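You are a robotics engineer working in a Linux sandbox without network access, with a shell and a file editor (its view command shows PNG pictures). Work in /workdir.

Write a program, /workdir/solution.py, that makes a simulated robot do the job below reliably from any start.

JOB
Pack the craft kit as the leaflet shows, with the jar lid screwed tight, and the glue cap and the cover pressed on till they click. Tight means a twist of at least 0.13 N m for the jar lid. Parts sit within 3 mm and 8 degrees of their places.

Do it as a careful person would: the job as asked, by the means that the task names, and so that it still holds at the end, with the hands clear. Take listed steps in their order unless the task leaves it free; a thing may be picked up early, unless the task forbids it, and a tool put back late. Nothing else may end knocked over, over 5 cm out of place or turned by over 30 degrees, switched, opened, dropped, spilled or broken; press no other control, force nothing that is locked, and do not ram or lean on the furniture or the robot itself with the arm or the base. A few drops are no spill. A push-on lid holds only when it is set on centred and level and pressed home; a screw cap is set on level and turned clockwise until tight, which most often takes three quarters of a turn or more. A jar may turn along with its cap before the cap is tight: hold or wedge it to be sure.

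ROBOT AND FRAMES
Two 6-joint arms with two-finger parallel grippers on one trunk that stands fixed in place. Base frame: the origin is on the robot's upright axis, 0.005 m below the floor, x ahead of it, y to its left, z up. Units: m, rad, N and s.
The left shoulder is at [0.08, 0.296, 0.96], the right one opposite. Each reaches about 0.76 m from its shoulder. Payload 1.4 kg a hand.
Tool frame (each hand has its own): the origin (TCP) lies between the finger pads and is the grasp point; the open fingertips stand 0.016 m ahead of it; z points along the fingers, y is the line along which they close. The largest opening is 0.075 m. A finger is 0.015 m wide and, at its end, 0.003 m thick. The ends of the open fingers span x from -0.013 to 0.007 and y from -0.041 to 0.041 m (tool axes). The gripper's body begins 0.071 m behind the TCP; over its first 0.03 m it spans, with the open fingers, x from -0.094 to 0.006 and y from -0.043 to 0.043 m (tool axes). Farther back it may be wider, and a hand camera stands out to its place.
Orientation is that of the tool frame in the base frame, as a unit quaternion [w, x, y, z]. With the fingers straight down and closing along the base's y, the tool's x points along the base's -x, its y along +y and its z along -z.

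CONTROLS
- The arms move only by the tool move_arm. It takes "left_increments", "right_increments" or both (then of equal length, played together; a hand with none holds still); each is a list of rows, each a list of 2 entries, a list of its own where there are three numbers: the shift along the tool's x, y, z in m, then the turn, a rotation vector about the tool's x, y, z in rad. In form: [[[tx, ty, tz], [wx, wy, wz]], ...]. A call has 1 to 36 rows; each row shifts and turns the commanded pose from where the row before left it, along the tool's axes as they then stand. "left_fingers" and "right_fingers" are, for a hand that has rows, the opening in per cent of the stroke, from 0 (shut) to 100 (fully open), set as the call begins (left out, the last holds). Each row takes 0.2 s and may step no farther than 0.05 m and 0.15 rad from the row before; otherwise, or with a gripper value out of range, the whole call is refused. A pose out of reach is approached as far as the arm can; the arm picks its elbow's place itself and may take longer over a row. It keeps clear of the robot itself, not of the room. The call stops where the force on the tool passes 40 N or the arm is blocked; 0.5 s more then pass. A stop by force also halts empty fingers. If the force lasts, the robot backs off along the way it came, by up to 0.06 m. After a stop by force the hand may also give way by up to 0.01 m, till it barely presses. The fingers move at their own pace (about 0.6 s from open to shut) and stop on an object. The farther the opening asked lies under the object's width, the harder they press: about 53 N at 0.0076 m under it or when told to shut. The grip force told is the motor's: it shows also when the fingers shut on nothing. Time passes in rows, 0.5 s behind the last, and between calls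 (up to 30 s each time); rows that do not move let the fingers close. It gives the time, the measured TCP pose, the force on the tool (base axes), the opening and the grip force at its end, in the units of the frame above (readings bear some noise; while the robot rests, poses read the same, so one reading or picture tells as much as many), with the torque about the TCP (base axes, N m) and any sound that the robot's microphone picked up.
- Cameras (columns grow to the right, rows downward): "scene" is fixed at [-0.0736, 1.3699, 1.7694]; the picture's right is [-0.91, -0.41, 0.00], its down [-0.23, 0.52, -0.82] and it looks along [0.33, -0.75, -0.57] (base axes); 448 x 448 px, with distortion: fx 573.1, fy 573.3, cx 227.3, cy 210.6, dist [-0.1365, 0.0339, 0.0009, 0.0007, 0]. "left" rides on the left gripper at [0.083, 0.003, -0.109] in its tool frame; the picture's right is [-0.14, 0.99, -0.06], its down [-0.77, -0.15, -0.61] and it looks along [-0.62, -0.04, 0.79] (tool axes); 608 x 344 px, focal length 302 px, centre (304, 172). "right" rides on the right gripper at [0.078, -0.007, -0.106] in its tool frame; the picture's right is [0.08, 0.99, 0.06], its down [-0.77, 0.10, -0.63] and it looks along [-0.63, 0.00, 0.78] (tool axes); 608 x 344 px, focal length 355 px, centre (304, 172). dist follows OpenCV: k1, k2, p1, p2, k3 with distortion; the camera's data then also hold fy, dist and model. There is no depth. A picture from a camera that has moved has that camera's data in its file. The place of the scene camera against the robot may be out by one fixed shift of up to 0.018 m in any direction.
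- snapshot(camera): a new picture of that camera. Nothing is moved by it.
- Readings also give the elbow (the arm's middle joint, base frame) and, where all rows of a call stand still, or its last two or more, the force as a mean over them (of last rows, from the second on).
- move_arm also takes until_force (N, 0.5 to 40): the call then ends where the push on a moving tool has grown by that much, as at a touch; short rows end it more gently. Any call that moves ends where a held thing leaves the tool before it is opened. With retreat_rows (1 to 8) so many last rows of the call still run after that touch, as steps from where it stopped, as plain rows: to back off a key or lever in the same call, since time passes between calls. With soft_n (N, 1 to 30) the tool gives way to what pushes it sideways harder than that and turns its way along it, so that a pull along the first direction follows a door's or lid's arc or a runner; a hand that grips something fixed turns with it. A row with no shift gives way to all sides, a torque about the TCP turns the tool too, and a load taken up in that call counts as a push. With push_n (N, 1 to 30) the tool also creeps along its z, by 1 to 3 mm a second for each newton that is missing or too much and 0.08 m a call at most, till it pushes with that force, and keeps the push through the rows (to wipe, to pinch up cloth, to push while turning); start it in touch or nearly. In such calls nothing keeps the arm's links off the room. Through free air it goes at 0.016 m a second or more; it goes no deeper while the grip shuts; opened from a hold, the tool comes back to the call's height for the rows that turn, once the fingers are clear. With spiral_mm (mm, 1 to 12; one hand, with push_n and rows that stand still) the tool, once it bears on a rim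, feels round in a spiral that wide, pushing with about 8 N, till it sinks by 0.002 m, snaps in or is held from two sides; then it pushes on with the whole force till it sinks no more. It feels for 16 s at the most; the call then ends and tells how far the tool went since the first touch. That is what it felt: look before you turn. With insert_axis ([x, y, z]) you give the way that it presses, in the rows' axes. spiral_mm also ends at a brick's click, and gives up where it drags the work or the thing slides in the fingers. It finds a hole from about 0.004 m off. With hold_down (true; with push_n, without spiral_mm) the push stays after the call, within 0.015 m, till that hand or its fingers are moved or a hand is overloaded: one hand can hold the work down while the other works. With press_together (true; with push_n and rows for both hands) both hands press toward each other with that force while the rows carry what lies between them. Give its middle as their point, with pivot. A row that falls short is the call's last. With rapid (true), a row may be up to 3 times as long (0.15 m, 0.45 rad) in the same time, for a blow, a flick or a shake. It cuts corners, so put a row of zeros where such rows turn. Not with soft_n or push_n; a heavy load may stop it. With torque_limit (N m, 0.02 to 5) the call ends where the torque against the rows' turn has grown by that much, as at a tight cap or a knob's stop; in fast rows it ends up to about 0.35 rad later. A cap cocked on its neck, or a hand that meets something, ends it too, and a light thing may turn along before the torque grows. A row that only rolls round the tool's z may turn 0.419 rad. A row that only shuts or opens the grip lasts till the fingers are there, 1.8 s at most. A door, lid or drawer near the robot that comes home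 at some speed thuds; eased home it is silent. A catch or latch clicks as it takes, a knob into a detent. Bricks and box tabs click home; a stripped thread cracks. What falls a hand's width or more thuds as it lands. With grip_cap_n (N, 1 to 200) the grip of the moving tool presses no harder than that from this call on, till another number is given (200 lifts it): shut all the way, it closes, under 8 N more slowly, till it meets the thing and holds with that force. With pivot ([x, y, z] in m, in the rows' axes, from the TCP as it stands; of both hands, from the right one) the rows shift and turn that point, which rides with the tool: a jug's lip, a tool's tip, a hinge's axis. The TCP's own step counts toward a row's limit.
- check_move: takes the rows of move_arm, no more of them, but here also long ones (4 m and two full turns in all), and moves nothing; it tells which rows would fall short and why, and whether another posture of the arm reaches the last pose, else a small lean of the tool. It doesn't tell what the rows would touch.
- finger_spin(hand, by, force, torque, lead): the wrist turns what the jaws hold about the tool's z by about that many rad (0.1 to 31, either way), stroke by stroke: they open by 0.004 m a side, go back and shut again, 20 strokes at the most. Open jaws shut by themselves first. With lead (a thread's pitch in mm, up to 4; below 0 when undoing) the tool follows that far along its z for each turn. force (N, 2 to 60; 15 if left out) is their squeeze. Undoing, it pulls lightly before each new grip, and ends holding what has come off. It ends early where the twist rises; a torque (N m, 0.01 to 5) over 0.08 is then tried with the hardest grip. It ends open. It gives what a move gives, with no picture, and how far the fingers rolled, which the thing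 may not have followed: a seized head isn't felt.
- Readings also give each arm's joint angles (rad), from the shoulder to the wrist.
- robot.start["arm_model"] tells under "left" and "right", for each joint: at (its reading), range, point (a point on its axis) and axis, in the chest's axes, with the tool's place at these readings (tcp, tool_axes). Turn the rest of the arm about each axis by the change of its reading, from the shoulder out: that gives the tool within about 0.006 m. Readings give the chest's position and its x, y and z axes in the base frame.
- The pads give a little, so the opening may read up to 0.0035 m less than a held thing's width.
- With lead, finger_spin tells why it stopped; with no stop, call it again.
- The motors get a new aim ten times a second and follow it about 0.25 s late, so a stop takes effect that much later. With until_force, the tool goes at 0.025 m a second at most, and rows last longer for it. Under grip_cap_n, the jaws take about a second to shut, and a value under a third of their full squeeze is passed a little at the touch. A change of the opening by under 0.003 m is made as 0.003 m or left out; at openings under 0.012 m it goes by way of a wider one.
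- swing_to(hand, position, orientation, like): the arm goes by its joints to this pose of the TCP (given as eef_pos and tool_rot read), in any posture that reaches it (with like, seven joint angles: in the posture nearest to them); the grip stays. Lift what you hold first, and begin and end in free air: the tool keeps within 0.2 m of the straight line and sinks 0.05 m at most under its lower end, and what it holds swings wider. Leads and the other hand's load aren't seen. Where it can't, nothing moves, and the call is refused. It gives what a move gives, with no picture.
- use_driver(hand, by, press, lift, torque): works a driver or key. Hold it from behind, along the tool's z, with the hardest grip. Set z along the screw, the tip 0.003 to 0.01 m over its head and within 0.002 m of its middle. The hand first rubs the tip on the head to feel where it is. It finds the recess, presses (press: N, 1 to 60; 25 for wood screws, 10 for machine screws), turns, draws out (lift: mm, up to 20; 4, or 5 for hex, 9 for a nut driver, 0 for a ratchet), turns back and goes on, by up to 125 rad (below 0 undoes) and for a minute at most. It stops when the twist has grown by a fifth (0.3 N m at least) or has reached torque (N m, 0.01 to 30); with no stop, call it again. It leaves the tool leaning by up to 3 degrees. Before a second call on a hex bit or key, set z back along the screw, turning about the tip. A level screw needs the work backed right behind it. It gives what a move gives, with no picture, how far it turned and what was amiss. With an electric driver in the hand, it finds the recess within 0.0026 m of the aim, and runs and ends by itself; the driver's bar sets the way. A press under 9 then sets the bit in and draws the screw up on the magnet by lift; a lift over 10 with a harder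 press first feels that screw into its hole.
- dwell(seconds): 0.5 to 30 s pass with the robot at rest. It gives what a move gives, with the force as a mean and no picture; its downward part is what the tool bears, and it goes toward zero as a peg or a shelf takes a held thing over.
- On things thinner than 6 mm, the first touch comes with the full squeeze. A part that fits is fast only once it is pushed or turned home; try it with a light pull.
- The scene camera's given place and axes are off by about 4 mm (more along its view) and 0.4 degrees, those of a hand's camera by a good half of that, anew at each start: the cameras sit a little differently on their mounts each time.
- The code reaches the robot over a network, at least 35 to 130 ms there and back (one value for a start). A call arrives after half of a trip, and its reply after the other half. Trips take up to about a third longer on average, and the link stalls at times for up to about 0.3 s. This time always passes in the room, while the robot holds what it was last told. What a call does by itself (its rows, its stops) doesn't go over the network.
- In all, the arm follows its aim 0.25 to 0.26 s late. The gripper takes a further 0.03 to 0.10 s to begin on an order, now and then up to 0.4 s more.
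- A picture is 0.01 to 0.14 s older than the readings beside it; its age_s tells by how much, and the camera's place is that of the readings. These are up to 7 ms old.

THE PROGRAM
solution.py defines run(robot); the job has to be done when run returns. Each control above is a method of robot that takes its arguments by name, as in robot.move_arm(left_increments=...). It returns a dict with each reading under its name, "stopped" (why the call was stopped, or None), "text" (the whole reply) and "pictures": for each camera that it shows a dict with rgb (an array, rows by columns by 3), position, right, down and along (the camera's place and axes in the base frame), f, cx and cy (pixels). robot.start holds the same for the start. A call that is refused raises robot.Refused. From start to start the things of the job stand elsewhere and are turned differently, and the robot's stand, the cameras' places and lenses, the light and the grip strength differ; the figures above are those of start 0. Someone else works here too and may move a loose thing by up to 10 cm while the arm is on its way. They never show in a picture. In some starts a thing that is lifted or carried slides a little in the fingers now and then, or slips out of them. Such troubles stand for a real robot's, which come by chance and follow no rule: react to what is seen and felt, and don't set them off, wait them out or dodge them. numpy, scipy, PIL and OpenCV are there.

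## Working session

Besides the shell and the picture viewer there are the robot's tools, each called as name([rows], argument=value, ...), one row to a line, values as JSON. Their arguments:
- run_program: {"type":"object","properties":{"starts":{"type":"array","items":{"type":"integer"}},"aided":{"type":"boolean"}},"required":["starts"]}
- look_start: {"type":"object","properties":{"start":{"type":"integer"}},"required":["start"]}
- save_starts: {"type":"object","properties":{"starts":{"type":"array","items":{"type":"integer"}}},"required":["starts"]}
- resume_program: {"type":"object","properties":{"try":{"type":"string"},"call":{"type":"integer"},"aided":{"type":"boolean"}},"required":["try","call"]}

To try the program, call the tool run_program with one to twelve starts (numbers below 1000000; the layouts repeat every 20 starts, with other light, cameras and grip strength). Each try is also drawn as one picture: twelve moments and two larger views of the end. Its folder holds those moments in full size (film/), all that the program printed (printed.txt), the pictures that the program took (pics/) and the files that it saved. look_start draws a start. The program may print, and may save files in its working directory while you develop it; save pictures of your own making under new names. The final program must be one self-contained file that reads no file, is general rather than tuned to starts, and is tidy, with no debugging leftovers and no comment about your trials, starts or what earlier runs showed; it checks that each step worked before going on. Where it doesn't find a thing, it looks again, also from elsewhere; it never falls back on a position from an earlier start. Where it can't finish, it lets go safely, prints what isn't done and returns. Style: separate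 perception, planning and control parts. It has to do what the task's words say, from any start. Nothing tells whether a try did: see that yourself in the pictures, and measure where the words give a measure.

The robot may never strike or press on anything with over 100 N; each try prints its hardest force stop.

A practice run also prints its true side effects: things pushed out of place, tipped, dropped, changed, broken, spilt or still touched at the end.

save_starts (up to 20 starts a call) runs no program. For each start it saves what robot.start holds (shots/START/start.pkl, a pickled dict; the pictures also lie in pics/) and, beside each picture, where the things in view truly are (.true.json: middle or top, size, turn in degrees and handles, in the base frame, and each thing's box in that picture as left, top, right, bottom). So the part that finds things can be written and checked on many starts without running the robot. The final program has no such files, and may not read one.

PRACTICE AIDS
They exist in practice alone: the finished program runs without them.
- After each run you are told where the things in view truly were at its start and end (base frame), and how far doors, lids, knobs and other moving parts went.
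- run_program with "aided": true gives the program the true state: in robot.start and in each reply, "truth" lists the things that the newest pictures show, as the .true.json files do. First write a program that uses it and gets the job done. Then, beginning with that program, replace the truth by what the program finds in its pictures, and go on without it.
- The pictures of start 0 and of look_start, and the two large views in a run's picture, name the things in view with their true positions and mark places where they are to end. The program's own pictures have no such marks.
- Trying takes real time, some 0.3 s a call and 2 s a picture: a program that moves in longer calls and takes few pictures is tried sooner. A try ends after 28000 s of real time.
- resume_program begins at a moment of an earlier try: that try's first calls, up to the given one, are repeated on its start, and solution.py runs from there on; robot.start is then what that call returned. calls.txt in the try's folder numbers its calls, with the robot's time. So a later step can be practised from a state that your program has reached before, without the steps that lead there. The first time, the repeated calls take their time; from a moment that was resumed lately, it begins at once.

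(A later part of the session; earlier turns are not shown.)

```bash
cd /workdir && sed -n 264,302p src/s5_plan.py; cat src/s2_track.py
```

```text
        return np.where(share > 0.05, 8 * np.maximum(0.2 - share, 0), np.inf)

    def options(self, hand, part, hold, pose, others, final=False):
        """For each grasp: its least cost over the part's like-looking turns, and the pose so turned."""
        grasps, leans = self.grasps(hold)
        variants = pose @ frames(0, turns(2, np.arange(0, 6.28, part.period or np.pi / 12)))
        tools = variants[None] @ grasps[:, None]
        shifts = [self.standoff(part, hold, tools), UP * (0.075 if part is COVER and final else 0.028)]
        cost = self.effort(hand, tools, shifts, self.opening(hold) - 0.008 * final, part, pose, others,
                           reserve=0.3 if final else 0.15)
        if final:
            cost += self.blindness(hand, moved(tools, shifts[1]), pose @ frame(-part.seat * self.scene.size))
        most = {LID: 0, CAP: 0.25, COVER: 0.7}.get(part, 0.5) if final else np.inf
        lean_cost = np.where(np.abs(leans) > most, np.inf, (1.5 if final else 0.3) * leans**2 - np.minimum(leans, 0))
        lean_cost += 5 * np.maximum(leans - (0.5 if final else 0.86), 0)
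        return cost.min(1) + lean_cost + hold.handicap * (1 if final else 0.25), variants[cost.argmin(1)]

    def _others(self, part, on_base=False):
        under = (BASE, CARRIER.get(part)) if on_base else ()
        return {other: pose for other, pose in self.scene.poses().items() if other is not part and other not in under}

    def table_of(self, part, pose, final=False, others=None):
        """The options of each hand and hold for the part at this pose; final means that the pose is its seat."""
        others = self._others(part, self.scene.on_base(pose)) if others is None else others
        holds = [BY_THE_ROLL] if part is BASE and ROLL in self.scene.seated else part.holds
        return {(hand, hold): self.options(hand, part, hold, pose, others, final)
                for hand in HANDS for hold in holds if norm((pose[:3, 3] - ROOT[hand])[:2]) < 0.8}

    def link(self, part, picks, puts, final=False):
        """The cheapest move that two tables of options have in common, if any."""
        best = None
        for hand, hold in (key for key in picks if key in puts):
            cost = picks[hand, hold][0] + puts[hand, hold][0]
            k = cost.argmin()
            if cost[k] < (best.cost if best else np.inf):
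                best = Move(cost[k], part, hand, hold, self.grasps(hold)[0][k], picks[hand, hold][1][k],
                            puts[hand, hold][1][k], "seat" if final else "slide" if part is BASE else "relay")
        return best

# ======================================================================================
# Perception
# ======================================================================================


class View:
    """A picture of a hand camera, with the arm's readings at that moment."""

    FINGER = [(6, 0, 16), (-6, 0, 16), (6, 2, 16), (7, 9, -14), (8, 28, -55), (8, 28, -70), (-72, 0, -62)]
    PALM = list(itertools.product((8, -94), (-66, 66), (-62, -90)))

    def __init__(self, picture, readings, hand):
        reading = tool_reading(readings, hand)
        self.hand, self.joints, self.opening = hand, backward(hand, reading), readings[hand + "_opening"]
        self.focal, self.centre = picture["f"], np.array([picture["cx"], picture["cy"]]) - 0.5
        u, _, v = np.linalg.svd(np.array([picture["right"], picture["down"], picture["along"]]).T)
        self.given_mount = inverse(reading) @ frame(picture["position"], u @ v)
        self.image = cv2.GaussianBlur(np.asarray(picture["rgb"], np.float32), (0, 0), 0.6)
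        self.table_colour = None
        self.place(reading, self.given_mount)

    def place(self, tool, mount):
        """Sets where the tool and the camera truly are, and masks the gripper out."""
        self.tool, self.camera = tool, tool @ mount
        self.free = np.ones(self.image.shape[:2], np.uint8)
        finger = np.array(self.FINGER) * MM + [0, self.opening / 2, 0]
        for side in (-1, 1):
            self.blank(self.free, apply(tool, finger[[0, 1, 2, 3, 6]] * [1, side, 1]), 4)
            self.blank(self.free, apply(tool, finger[[1, 3, 4, 5, 6]] * [1, side, 1]), 5)
        self.blank(self.free, apply(tool, np.array(self.PALM) * MM), 12)

    def pixels(self, points):
        local = (points - self.camera[:3, 3]) @ self.camera[:3, :3]
        return local[..., :2] * (self.focal / np.maximum(local[..., 2:], 0.002)) + self.centre

    def blank(self, mask, points, margin):
        polygon = cv2.convexHull(np.clip(self.pixels(points), -2e4, 2e4).round().astype(np.int32))
        cv2.fillConvexPoly(mask, polygon, 0)
        cv2.polylines(mask, [polygon], True, 0, 2 * margin)

    def mask_without(self, hulls):
        mask = self.free.copy()
        for hull in hulls:
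            self.blank(mask, hull, 3)
        return mask

    @staticmethod
    def within(pixels, mask):
        height, width = mask.shape
        x, y = pixels[..., 0] + 0.5, pixels[..., 1] + 0.5
        inside = (x > 4) & (x < width - 4) & (y > 4) & (y < height - 4)
        return inside & (mask[(y * inside).astype(int), (x * inside).astype(int)] > 0)

    def edge_pixels(self, points, tangents):
        pixels = self.pixels(points)
        along = unit(self.pixels(points + 1e-4 * tangents) - pixels)
        return pixels, along[..., ::-1] * [1, -1]

    def nearest_edges(self, pixels, normals, contrasts, spread):
        """For each pixel: the offset of the likeliest edge along its normal, and a weight."""
        reach = max(2.5, np.ceil(2.5 * spread)) + 3
        offsets = np.arange(-reach, reach + 0.1, 0.5)
        line = pixels[:, None] + offsets[:, None] * normals[:, None]
        own = sum(sample(self.image, line + k * normals[:, None, ::-1] * [1, -1]) for k in (-0.7, 0.7)) / 2
        profile, count = own.copy(), np.ones(len(own))
        for k in (-2, -1, 1, 2):
            alike = (norm(np.roll(pixels, k, 0) - pixels) < 9) & ((np.roll(normals, k, 0) * normals).sum(1) > 0.8)
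            profile[alike] += np.roll(own, k, 0)[alike]
            count += alike
        profile /= count[:, None, None]
        tinted = np.einsum("npc,nc->np", profile, contrasts[:, :3])
        slope = np.select([contrasts[:, 3:] > 0, contrasts.any(1, keepdims=True)],
                          [tinted[:, 6:-6] - np.maximum(tinted[:, :-12], tinted[:, 12:]),
                           tinted[:, 7:-5] - tinted[:, 5:-7]], norm(profile[:, 7:-5] - profile[:, 5:-7]))
        before, here, after, offsets = slope[:, :-2], np.maximum(slope[:, 1:-1], 0), slope[:, 2:], offsets[7:-7]
        score = here / (here + 5) * np.exp(-0.5 * (offsets / spread) ** 2) * ((here >= before) & (here > after))
        best = np.arange(len(pixels)), score.argmax(1)
        curve = np.minimum(before[best] - 2 * here[best] + after[best], -1e-6)
        return offsets[best[1]] + np.clip(0.25 * (before[best] - after[best]) / curve, -0.5, 0.5), score[best]

    def edge_field(self):
        """Edge strength and direction per pixel, as a vector of the doubled angle."""
        gx, gy = cv2.Sobel(self.image, -1, 1, 0) / 8, cv2.Sobel(self.image, -1, 0, 1) / 8
        xx, xy, yy = (np.einsum("ijc,ijc->ij", a, b) for a, b in ((gx, gx), (gx, gy), (gy, gy)))
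        return cv2.GaussianBlur(np.dstack([xx - yy, 2 * xy]) * (self.free / (xx + yy + 16))[..., None], (0, 0), 1.5)

    def tones(self):
        """The pixels' tones against the table as it shows in this picture."""
        colours = self.image[self.free > 0][::7]
        table = colours[(np.abs(tones_of(colours / self.table_colour)) < [0.1, 0.16, 0.35]).all(1)]
        return tones_of(self.image / np.median(np.vstack([table, [self.table_colour] * 300]), 0).astype(np.float32))

    def likeness(self, colour, pixels):
        """From 0 to 1: how well the pixels match a colour of the palette, or with "not", fail to."""
        middle, spread = PALETTE[colour.removeprefix("not ")]
        distance = np.square((sample(self.tones, pixels) - middle) / spread).sum(-1)
        return 1 - 1 / (1 + (distance / 4) ** 3) if colour.startswith("not ") else 1 / (1 + (distance / 7) ** 3)


def tones_of(colours):
    """Red over green, blue over green and brightness, on a soft log scale; the table's colour counts as (1, 1, 1)."""
    red, green, blue = np.moveaxis(np.log(colours + 0.4), -1, 0)
    return np.stack([red - green, blue - green, np.log((colours.mean(-1) + 0.4) / 1.4)], -1)


def sample(image, pixels):
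    """Bilinear samples at an array of pixels."""
    count = pixels.size // 2
    grid = np.zeros((count // 256 + 1, 256, 2), np.float32)
    grid.reshape(-1, 2)[:count] = pixels.reshape(-1, 2)
    values = cv2.remap(image, grid, None, cv2.INTER_LINEAR, borderMode=cv2.BORDER_REPLICATE)
    return values.reshape(-1, *image.shape[2:])[:count].reshape(pixels.shape[:-1] + image.shape[2:])


def doubled(normals):
    return np.stack([normals[..., 0] ** 2 - normals[..., 1] ** 2, 2 * normals[..., 0] * normals[..., 1]], -1)


class Fit:
    """Fits a shape's edges to a picture, starting from a guess.

    leeway holds the standard deviations of the guess: three shifts and three turns along the given axes.
    """

    def __init__(self, view, shape, size, guess, leeway, hidden_by=(), search=0, spread=3, axes=np.eye(3)):
        self.view, self.shape, self.size, self.guess = view, shape, size, guess
        self.stiffness = np.kron(np.eye(2), axes) @ np.diag(1 / np.square(leeway)) @ np.kron(np.eye(2), axes.T)
        self.mask = view.mask_without(hidden_by)
        self.pose, self.quality, self.count, self.share = guess, 0.0, 0, 0.0
        self.covariance = np.linalg.inv(self.stiffness)
        for start in [guess] + (self._seeds(search) if search else []):
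            self._refine(start, spread)

    @property
    def support(self):
        """The quality, marked down where it rests on few edges."""
        return self.quality * self.count / (self.count + 15)

    def departure(self):
        """By how many pixels the edges found lie off those of the guess."""
        rows = self._rows(self.pose, self._edges(self.pose)[0])[2]
        return np.sqrt(np.mean(np.square(rows @ twist_between(self.pose, self.guess))))

    def _edges(self, pose):
        marks = self.shape.edges(apply(inverse(pose), self.view.camera[:3, 3]) / self.size)
        keep = self.view.within(self.view.pixels(apply(pose, marks[:, :3] * self.size)), self.mask)
        return marks[keep], keep.sum() / max(len(keep), 1)

    def _rows(self, pose, marks):
        """Pixels and normals of the edges, and how a twist of the shape moves them along the normals."""
        view, points = self.view, apply(pose, marks[:, :3] * self.size)
        pixels, normals = view.edge_pixels(points, marks[:, 3:6] @ pose[:3, :3].T)
        depth = (points - view.camera[:3, 3]) @ view.camera[:3, 2:3]
        push = np.c_[normals * view.focal, -(normals * (pixels - view.centre)).sum(1)] / depth @ view.camera[:3, :3].T
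        return pixels, normals, np.c_[push, np.cross(points - pose[:3, 3], push)]

    def _seeds(self, search):
        """Poses near the guess at which the edges, slid over the picture, match best."""
        marks, found = self._edges(self.guess)[0], []
        if len(marks) < 12:
            return []
        marks = marks[::len(marks) // 200 + 1]
        steps = np.arange(-search, search + 1, 2.0)
        slides = np.stack(np.meshgrid(steps, steps), -1).reshape(-1, 2)
        turn_step = 4 / max(np.abs(self._rows(self.guess, marks)[2][:, 5]).max(), 1e-6)
        turn_count = min(int(2 / np.sqrt(self.stiffness[5, 5]) / turn_step), 4)
        for k in range(-turn_count, turn_count + 1):
            pose = nudged(self.guess, np.r_[0, 0, 0, UP * k * turn_step])
            pixels, normals, rows = self._rows(pose, marks)
            score = np.einsum("spk,pk->s", sample(self.view.edge_field, pixels + slides[:, None]), doubled(normals))
            grid = score.reshape(len(steps), -1)
            solver = np.linalg.solve(rows.T @ rows + 4 * self.stiffness, rows.T)
            found += [(score[i], pose, solver @ (normals @ slides[i]))
                      for i in np.flatnonzero((grid == cv2.dilate(grid, np.ones((3, 3)))) & (grid > 0.6 * grid.max()))]
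        return [nudged(pose, twist) for _, pose, twist in sorted(found, key=lambda f: -f[0])[:3]]

    def _refine(self, pose, spread):
        for spreads in ((spread, spread, 2, 2), (1.5, 1.2, 1, 1, 1)):
            marks, share = self._edges(pose)
            if len(marks) < 12:
                return
            for s in spreads:
                pixels, normals, rows = self._rows(pose, marks)
                offsets, weights = self.view.nearest_edges(pixels, normals, marks[:, 6:], s)
                weighted = rows.T * weights / (s * s * (0.5 + len(marks) / 200))
                covariance = np.linalg.inv(weighted @ rows + self.stiffness)
                pull = weighted @ offsets + self.stiffness @ twist_between(pose, self.guess)
                pose = nudged(pose, covariance @ pull)
        if weights.sum() / (len(marks) + 15) > self.support:
            self.pose, self.quality, self.count, self.share = pose, weights.mean(), len(marks), share
            self.covariance = covariance
```

```bash
cd /workdir/dev && cat x_tip.py data.py show.py crops.py surveys.py t_hollow.py; ls ../runs | tail -5 2>/dev/null; ls ..
```

```text
# practice only: lays parts over, so that there are fallen parts to look at and to right
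def tip(P,part,upturn=False):
    sc=P.scene; lying=part.stances[1]; flip=upright(0,0,0,np.pi); leave=sc.leave; done=[]
    if upturn: mover,result=lying,part.stances[2]
    else: mover,result=part,lying
    def my_leave(p,pose):
        leave(p,pose)
        if p is mover and tilt_of(pose)>0.8: sc.loose[result]=sc.loose.pop(p.righted)@flip; done.append(1)
    sc.leave=my_leave; keep=part.holds; R=P.planner.rightings
    if upturn:
        lo=part.shape.laid_over; part.shape.laid_over=lambda size=1:lo(size) if size==1 else flip@lo(size)
    else: part.righted=lying; part.holds=[Hold(max(part.shape.height/2-9,2.5),keep[0].width,s*np.pi/2) for s in(-1,1)]
    try:
        for _ in range(5):
            if done or mover not in sc.loose: break
            m=P.planner.toward_upright(mover)
            if not m: break
            try: P.execute(m)
            except Setback as s: print(s)
    finally:
        del sc.leave; part.righted=None; part.holds=keep; part.shape.__dict__.pop('laid_over',None)
    LOG('TIPPED',result.name,bool(done),result in sc.loose)
    return bool(done)
def MAIN(P):
    sc=P.scene; P.begin(); P.survey(); mode=open('/workdir/dev/tip.txt').read().split()
    for up in (False,True):
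        for part in [STAMP,SPOOL,ROLL,BOTTLE,JAR,CAP,LID]:
            if up and (len(part.stances)<3 or 'up' not in mode): continue
            if tip(P,part,up) and 'look' in mode:
                st=sc.stance(part); place=sc.loose[st][:3,3] if st else sc.lost[part]
                for h,j in P.planner.lookouts_on(place): P.look_from(h,j)
        if 'look' in mode: [P.look_from(h,j) for h,j in P.planner.lookouts()]
    if 'pack' in mode:
        P.park(); pickle.dump(_state(P),open(f"state_{_H['n']}.pkl",'wb')); LOG('ALLTIPPED',_H['n'])
        for st in [s for s in sc.loose if s.righted]: sc.lose(st,sc.loose[st])
        P.begin=lambda:None; P.pack()
# views of aided runs with the true poses of the parts (through the base fit)
from models import *
TN={STAMP:'stamp block',SPOOL:'yarn spool',ROLL:'sticker roll',BOTTLE:'glue bottle',JAR:'glitter jar',CAP:'bottle cap',LID:'jar lid',COVER:'kit cover',BASE:'kit base'}
ALL=[s for p in PARTS+[BASE] for s in p.stances]; N={p.name:p for p in ALL}
def fits(d):
    F=[]; f=open(d+'/fits.pkl','rb')
    try:
        while 1: F.append(pickle.load(f))
    except EOFError: return F
def scene_of(st):
    sc=Scene(); C=sc.calibration
    C.state,C.covariance,C.mounts=st['state'].copy(),st['cov'].copy(),st['mounts']; sc.loose={N[n]:x for n,x in st['loose'].items()}; sc.seated={N[n]:x for n,x in st['seated'].items()}
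    sc.base_found=True; sc.fast={N[n] for n in st['fast']}; sc.held=N.get(st['held']); sc.in_hand=st['in_hand']; return sc
def raw(d,i): return pickle.load(open(f'{d}/v{i:03d}.pkl','rb'))
@functools.cache
def tints(d):
    C=Calibration(); C.see_table([get(d,i,False)[0] for i in survey_ids(d)]); return C.table_colours
def survey_ids(d):
    k=next(i for i in range(1,8) if raw(d,i)['st'][raw(d,i)['cam']+'_opening']<0.02); return range(k,k+16)
def get(d,i,tint=True):
    s=raw(d,i); s['pic']['rgb']=cv2.imdecode(s['pic']['rgb'],1); v=View(s['pic'],s['st'],s['cam']); v.rgb=s['pic']['rgb']; v.id=i; v.truth=s['truth']
    sc=scene_of(s['state']); sc.calibration.table_colours=tints(d) if tint else {}; sc.calibration.place(v); return v,sc
def true_in_base(v,part,near):
    b=[t for t in v.truth if t['name']=='kit base']; ts=[t for t in v.truth if t['name']==TN.get(part,'chalk pastel')]
    if not b or not ts: return None,None
    b=b[0]; B=upright(*b['centre'][:2],(b['foot_top_z'][0]+b['centre'][2]-b['size'][2]/2)/2,np.radians(b['yaw']))
    P=[(inverse(B)@upright(*t['centre'][:2],(t['centre'][2]+sum(t['foot_top_z']))/3-t['size'][2]/2,np.radians(t['yaw'])),t) for t in ts]
    return min(P,key=lambda p:norm((p[0]-near)[:3,3]))
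def rundirs(*pats): return [d for p in pats for d in sorted(glob.glob(f'/workdir/runs/{p}*'))]
# show.py run pic... : pictures with the fits drawn in
from models import *
import sys
d=glob.glob(f'/workdir/runs/{sys.argv[1]}*')[0]; F=[]; f=open(d+'/fits.pkl','rb'); ALL=[s for p in PARTS+[BASE] for s in p.stances]; N={p.name:p for p in ALL}
try:
    while 1: F.append(pickle.load(f))
except EOFError: pass
ims=[]; ids=sys.argv[2:]; k=1.5 if len(ids) in(1,2,4) else 1
for i in map(int,ids):
    s=pickle.load(open(f'{d}/v{abs(i):03d}.pkl','rb')); s['pic']['rgb']=cv2.imdecode(s['pic']['rgb'],1); v=View(s['pic'],s['st'],s['cam'])
    im=cv2.resize(s['pic']['rgb'][:,:,::-1],None,fx=k,fy=k,interpolation=cv2.INTER_CUBIC)
    for j,n,p,size in F:
        if j==i: draw(v,N[n].shape,size,v.camera@p,im,k,(0,0,255) if n=='base' else (255,0,0))
    im=im[::-1,::-1].copy(); cv2.putText(im,str(i),(4,16),0,.6,(0,0,255),2); ims.append(im)
c=len(ids) if len(ids)<3 else 2 if k>1 else 3
while len(ims)%c: ims.append(ims[0]*0)
cv2.imwrite('/workdir/v/a.png',np.vstack([np.hstack(ims[i:i+c]) for i in range(0,len(ims),c)]))
# crops.py run:pic:part ... : crops round the true place of the part
from data import *
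import sys
T=[]
for a in sys.argv[1:]:
    r,i,n=a.split(':'); d=rundirs(r)[0]; v,sc=get(d,int(i),False); C=sc.calibration
    b=next(t for j in range(3,21) for t in raw(d,j)['truth'] if t['name']=='kit base'); B0=scene_of(raw(d,22)['state']).calibration.base; G=B0@inverse(upright(*b['centre'][:2],b['foot_top_z'][0],np.radians(b['yaw'])))
    t=[t for t in v.truth if n in t['name'] and not(n=='bottle' and 'cap' in t['name']) and not(n=='jar' and 'lid' in t['name'])]
    im=np.zeros((230,230,3),np.uint8)
    if t:
        p=apply(G,np.array(t[0]['centre'])); u=v.pixels(p); s=int(v.focal*0.085/norm(p-v.camera[:3,3]))
        im=cv2.resize(cv2.getRectSubPix(v.rgb,(s,s),tuple(map(float,u))),(230,230),interpolation=cv2.INTER_CUBIC)[::-1,::-1,::-1].copy()
    cv2.putText(im,f"{i} t{t[0]['tilt'] if t else '?'}",(3,14),0,.5,(255,0,0),1); T.append(im)
while len(T)%7 and len(T)>7: T.append(T[0]*0)
cv2.imwrite('/workdir/v/a.png',np.vstack([np.hstack(T[i:i+7]) for i in range(0,len(T),7)]))
# survey views of runs, with the true poses in the believed frame
from data import *
import json,os,re,multiprocessing as mp
from cases import CH,NT
def first_state(d):
    F=sorted(glob.glob(d+'/state_*.pkl'),key=lambda f:int(re.findall(r'(\d+)\.pkl',f)[0])); return pickle.load(open(F[0],'rb'))
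def survey(d):
    ids=survey_ids(d); sc=scene_of(raw(d,ids[-1]+1)['state']); C=sc.calibration
    V=[get(d,i,False)[0] for i in ids]; C.see_table(V); V=[C.place(v) for v in V]; n=int(d.split('start')[-1])
    T={}; b=[t for v in V for t in v.truth if t['name']=='kit base'][0]; G=C.base@inverse(upright(*b['centre'][:2],C.table,np.radians(b['yaw'])))
    for v in V:
        for t in v.truth:
            p=NT.get(t['name'])
            if t['name']=='chalk pastel':
                e=norm(CH[n%20]-t['centre'][:2]); p=CHALKS[e.argmin()] if e.min()<0.02 else None
            if p and p is not BASE: T[p]=G@upright(*t['centre'][:2],C.table,np.radians(t['yaw']))
    return V,sc,T
def dirs():
    J={}
    for d in rundirs('02[2-9]','0[3-9]'):
        if os.path.exists(d+'/v024.pkl') and raw(d,1)['st']['left_opening']>0.07 and raw(d,5)['truth'] and os.path.exists(d+'/v001.pkl'): J[d.split('start')[-1]]=d
    return list(J.values())
def colours(d):
    V,sc,T=survey(d); out=[]; n=int(d.split('start')[-1])
    for v in V:
        t=tones_of(v.image); m=(v.free>0)&(np.abs(t-v.table_tone)<[0.14,0.22,0.5]).all(2)
        if m.sum()<5000: continue
        tab=np.median(v.image[m],0)
        for p,pose in [*T.items(),(BASE,sc.calibration.base)]:
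            if norm((pose-v.camera)[:3,3])>0.62: continue
            if p is BASE: patches=[('base',np.vstack([spots((10,22),(-55,-20,20,55),17),spots((70,100),(-50,45),17),spots([-55],(25,55),17)]))]; s=None
            else:
                s=sc.sight(v,p,pose,6); patches=p.patches
                if s.share<0.85 or norm((s.pose-pose)[:3,3])>0.007 or s.quality<0.4: continue
                pose=s.pose
            yaw=np.array([yaw_of(pose)]) if p.period else facing(v,pose[None,:3,3])
            for col,pts in patches:
                px=v.pixels(posed(pts*sc.size,pose[None,:3,3],yaw))[0]; ok=v.within(px,v.free)
                if ok.any(): out.append((n,v.hand,p.name,col,sample(v.image,px)[ok],tab,s and s.quality))
        out.append((n,v.hand,'table','table',v.image[m][::2001],tab,None))
    return out
if __name__=='__main__':
    D=dirs(); print(len(D))
    with mp.Pool(2) as P: R=sum(P.map(colours,D),[])
    pickle.dump(R,open('colours2.pkl','wb')); print(len(R))
from data import *
import os,multiprocessing as mp
np.set_printoptions(precision=2,suppress=True,linewidth=200)
HS=[Shape(disc(18.5),11).loops(disc(r),10.9,contrast=DARKER) for r in(15.4,15.9)]
def one(d):
    out=[]
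    for i in sorted({f[0] for f in fits(d) if f[1]=='jar lid' and norm(f[2][:3,3])<0.2}):
        s=raw(d,i)
        if s['state']['held']: continue
        try: v,sc=get(d,i)
        except Exception: continue
        st=sc.stance(LID)
        if st is None or st is LID.stances[1]: continue
        f=sc.sight(v,LID,sc.loose[st],20)
        el=unit(v.camera[:3,3]-f.pose[:3,3])[2]
        if f.share<0.9 or f.quality<0.5 or el<0.45: continue
        rs=np.arange(12,18.1,1); I=np.array([sample(v.image,v.pixels(apply(f.pose,ring(r,10.9)*sc.size))).mean(-1) for r in rs])
        out.append((d[-12:],i,[t['tilt'] for t in v.truth or [] if t['name']=='jar lid'],el,np.median(I[5]-I[2:4].min(0)),*[Fit(v,h,sc.size,f.pose,[3e-4]*3+[1e-3]*3,spread=1.5).quality for h in HS],np.median(I,1).round()))
    return out
with mp.Pool(2) as P: R=sum(P.map(one,[d for d in rundirs('03','04','05') if os.path.exists(d+'/fits.pkl')]),[])
print(len(R))
for r in sorted(R,key=lambda r:-r[6])[:22]: print(*r[:3],np.array(r[3:7]),r[7])
053_start230
053_start231
053_start232
054_start230
054_start233
dev
pics
runs
shots
solution.py
src
start0
v
```

```bash
cd /workdir/dev && python crops.py 054_start230:26:stamp 054_start230:35:spool 054_start230:44:roll 054_start230:53:bottle 054_start230:69:jar 054_start230:78:cap 054_start233:129:lid 054_start230:27:stamp 054_start230:36:spool 054_start230:45:roll 054_start230:54:bottle 054_start230:70:jar 054_start230:79:cap 054_start233:130:lid 054_start230:28:stamp 054_start230:37:spool 054_start230:46:roll 054_start230:55:bottle 054_start230:71:jar 054_start230:80:cap 054_start233:131:lid 054_start230:29:stamp 054_start230:38:spool 054_start230:47:roll 054_start230:56:bottle 054_start230:72:jar 054_start230:81:cap 054_start233:132:lid; grep -n TIPPED ../runs/054_start23*/log.txt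; cat hooks.py | head -70
```

```text
../runs/054_start230/log.txt:132:TIPPED lying stamp True True
../runs/054_start230/log.txt:173:TIPPED lying spool True True
../runs/054_start230/log.txt:249:TIPPED lying sticker roll True True
../runs/054_start230/log.txt:291:TIPPED lying glue bottle True True
../runs/054_start230/log.txt:480:TIPPED lying glitter jar True True
../runs/054_start230/log.txt:534:TIPPED lying glue cap True True
../runs/054_start233/log.txt:93:TIPPED lying stamp False False
../runs/054_start233/log.txt:160:TIPPED lying spool False False
../runs/054_start233/log.txt:207:TIPPED lying sticker roll True True
../runs/054_start233/log.txt:258:TIPPED lying glue bottle True True
../runs/054_start233/log.txt:429:TIPPED lying glitter jar True True
../runs/054_start233/log.txt:476:TIPPED lying glue cap True True
../runs/054_start233/log.txt:616:TIPPED lying jar lid True True
../runs/054_start233/log.txt:657:TIPPED upturned stamp False False
../runs/054_start233/log.txt:748:TIPPED upturned glitter jar False False
../runs/054_start233/log.txt:814:TIPPED upturned glue cap True True
../runs/054_start233/log.txt:862:TIPPED upturned jar lid True True
# dev only: logs to log.txt, keeps views (views.pkl) and planner states (state_CALL.pkl)
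import pickle,time,traceback
np.set_printoptions(suppress=True,precision=1,linewidth=220)
_H=dict(n=0,pic=0,f=None,depth=0)
def LOG(*a):
    if _H['f'] is None: _H['f']=open('log.txt','w',buffering=1)
    print(*a,file=_H['f'])
def TW(a,b): return twist_between(a,b)*([1000]*3+[57.3]*3)
class _R:
    def __init__(s,r): s.r=r; s.start=r.start; s.Refused=r.Refused
    def __getattr__(s,name):
        def f(**kw):
            _H['n']+=1; r=getattr(s.r,name)(**kw)
            if name=='snapshot':
                _H['pic']+=1; _H['last']=r; LOG(f"  #{_H['n']} pic {_H['pic']}"); return r
            h=kw.get('hand') or ('left' if 'left_increments' in kw else 'right')
            ex=' | '.join(l for l in r['text'].split('\n') if not l.startswith(('time','left_','right_','chest','left joints allow','right joints allow','head')))
            o={k:v for k,v in kw.items() if not k.endswith(('increments','axis','fingers'))}
            LOG(f"  {'!' if ex else ''}#{_H['n']} {name[:4]} {h[0]} n{len(kw.get(h+'_increments',[]))} t{r.get('time')}",np.array(r[h+'_eef_pos'])*1000,'F',np.array(r[h+'_wrist_force']),'Mz',r[h+'_moment'][2],'o',r[h+'_opening'],o or '',ex)
            return r
        return f
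def _wrap(cls,name,after=None,before=None):
    g=getattr(cls,name)
    def f(s,*a,**k):
        if before: before(s,*a,**k)
        r=g(s,*a,**k)
        if after: after(s,r,*a,**k)
        return r
    setattr(cls,name,f)
def _look(s,v,h):
    v.id=_H['pic']; pic=dict(_H['last']['pictures'][h]); pic['rgb']=cv2.imencode('.png',pic['rgb'])[1]
    pickle.dump(dict(pic=pic,st={k:x for k,x in s.readings.items() if k not in('pictures','truth','text')},cam=h,truth=_H['last'].get('truth'),state=_state(_H['P'])),open(f'v{v.id:03d}.pkl','wb'))
_wrap(Arms,'look',_look)
def _f0(s,h,path,*a,**k): _H['f0']=(h,s.joints(h),path[-1].copy(),s.slack[h].copy(),_H['n'])
def _f1(s,r,h,*a,**k): pickle.dump((*_H['f0'],s.slack[h].copy(),s.joints(h),s.push,s.load(h),k.get('rest',1)),open('follow.pkl','ab'))
_wrap(Arms,'follow',_f1,_f0)
ALL=[s for p in PARTS+[BASE] for s in p.stances]
_SH={id(p.shape):p.name for p in ALL[::-1]}
def _fit(s,r,*a,**k):
    sh=s.shape.members[0][0] if isinstance(s.shape,Group) else s.shape
    if _H['depth'] or not s.count or id(sh) not in _SH: return
    LOG(f"    fit {s.view.id} {_SH[id(sh)]} q{s.quality:.2f} c{getattr(s,'colours',1):.2f} sh{s.share:.2f} n{s.count}",TW(s.guess,s.pose))
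    pickle.dump((s.view.id,_SH[id(sh)],inverse(s.view.camera)@s.pose,s.size),open('fits.pkl','ab'))
_wrap(Sighting,'__init__',_fit); _wrap(Fit,'__init__',lambda s,r,*a,**k:type(s) is Fit and _fit(s,r))
def _in(s,*a,**k): _H['depth']+=1
def _out(s,r,*a,**k):
    _H['depth']-=1
    if len(a)>1: LOG(' FIND',{p.name:(s.loose[p][:2,3]*1000).round().tolist() if p in s.loose else None for p in a[1]})
_wrap(Scene,'find_parts',_out,_in); _wrap(Scene,'find_base',_out,_in)
def _state(P):
    sc=P.scene; C=sc.calibration
    return dict(state=C.state.copy(),cov=C.covariance.copy(),mounts=C.mounts,tt=dict(C.table_colours),loose={p.name:x for p,x in sc.loose.items()},seated={p.name:x for p,x in sc.seated.items()},held=sc.held and sc.held.name,in_hand=sc.in_hand,fast=[p.name for p in sc.fast],foot=P.space.footprints,working=P.working)
def _ex(s,m):
    pickle.dump(_state(s),open(f"state_{_H['n']}.pkl",'wb'))
    LOG(f"MOVE @{_H['n']} {m.part.name} {m.kind} {m.hand} lean{np.arccos(min(1,-m.grasp[2,2]))*57:.0f} w{m.hold and m.hold.width} cost{m.cost:.1f}",m.start[:2,3]*1000,m.goal[:2,3]*1000,f'cpu{time.process_time():.0f}')
_wrap(Packer,'execute',before=_ex)
_TN={STAMP:'stamp block',SPOOL:'yarn spool',ROLL:'sticker roll',BOTTLE:'glue bottle',JAR:'glitter jar',CAP:'bottle cap',LID:'jar lid',COVER:'kit cover',BASE:'kit base'}
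def TRUE(part):
    T=_H['last'].get('truth') or []; b=[t for t in T if t['name']=='kit base']; ts=[t for t in T if t['name']==_TN.get(part,'chalk pastel')]
    if not b or not ts: return ''
    b=b[0]; R=rot(UP*np.radians(b['yaw'])); k=b['size'][0]/0.24
    d,t=min(((((np.array(t['centre'])-b['centre'])@R*1000-part.seat*k)[:2],t) for t in ts),key=lambda x:norm(x[0]))
    return f"TRUE {d} z{(np.array(t['foot_top_z'])-b['foot_top_z'][0])*1000-part.seat[2]*k} tilt{t['tilt']} yaw{t['yaw']-b['yaw']}"
_wrap(Packer,'gauge',lambda s,r,m,**a:LOG(' gauge'+'S'*len(a),TW(r[2],r[1]),TRUE(m.part)))
_wrap(Packer,'execute',lambda s,r,m:m.kind in('seat','screw','press') and LOG(' DONE',m.part.name,TRUE(m.part),*([round(s.screwed,1),LID in s.scene.fast]*(m.kind=='screw'))))
_wrap(Scene,'observe_seated',lambda s,r,v,p,b:LOG(' seated' if r else ' DOUBT',p.name,r,TRUE(p)))
_wrap(Scene,'fingertips_over',lambda s,r,*a:LOG(f' gauge tips {r*1000:.1f}'))
_wrap(Fit,'departure',lambda s,r:LOG(f'    dep {r:.2f}'))
_si=Setback.__init__
def _sb(s,*a): LOG('SETBACK' if 'torque grew' not in a[0] else ' torque',*a); _si(s,*a)
```

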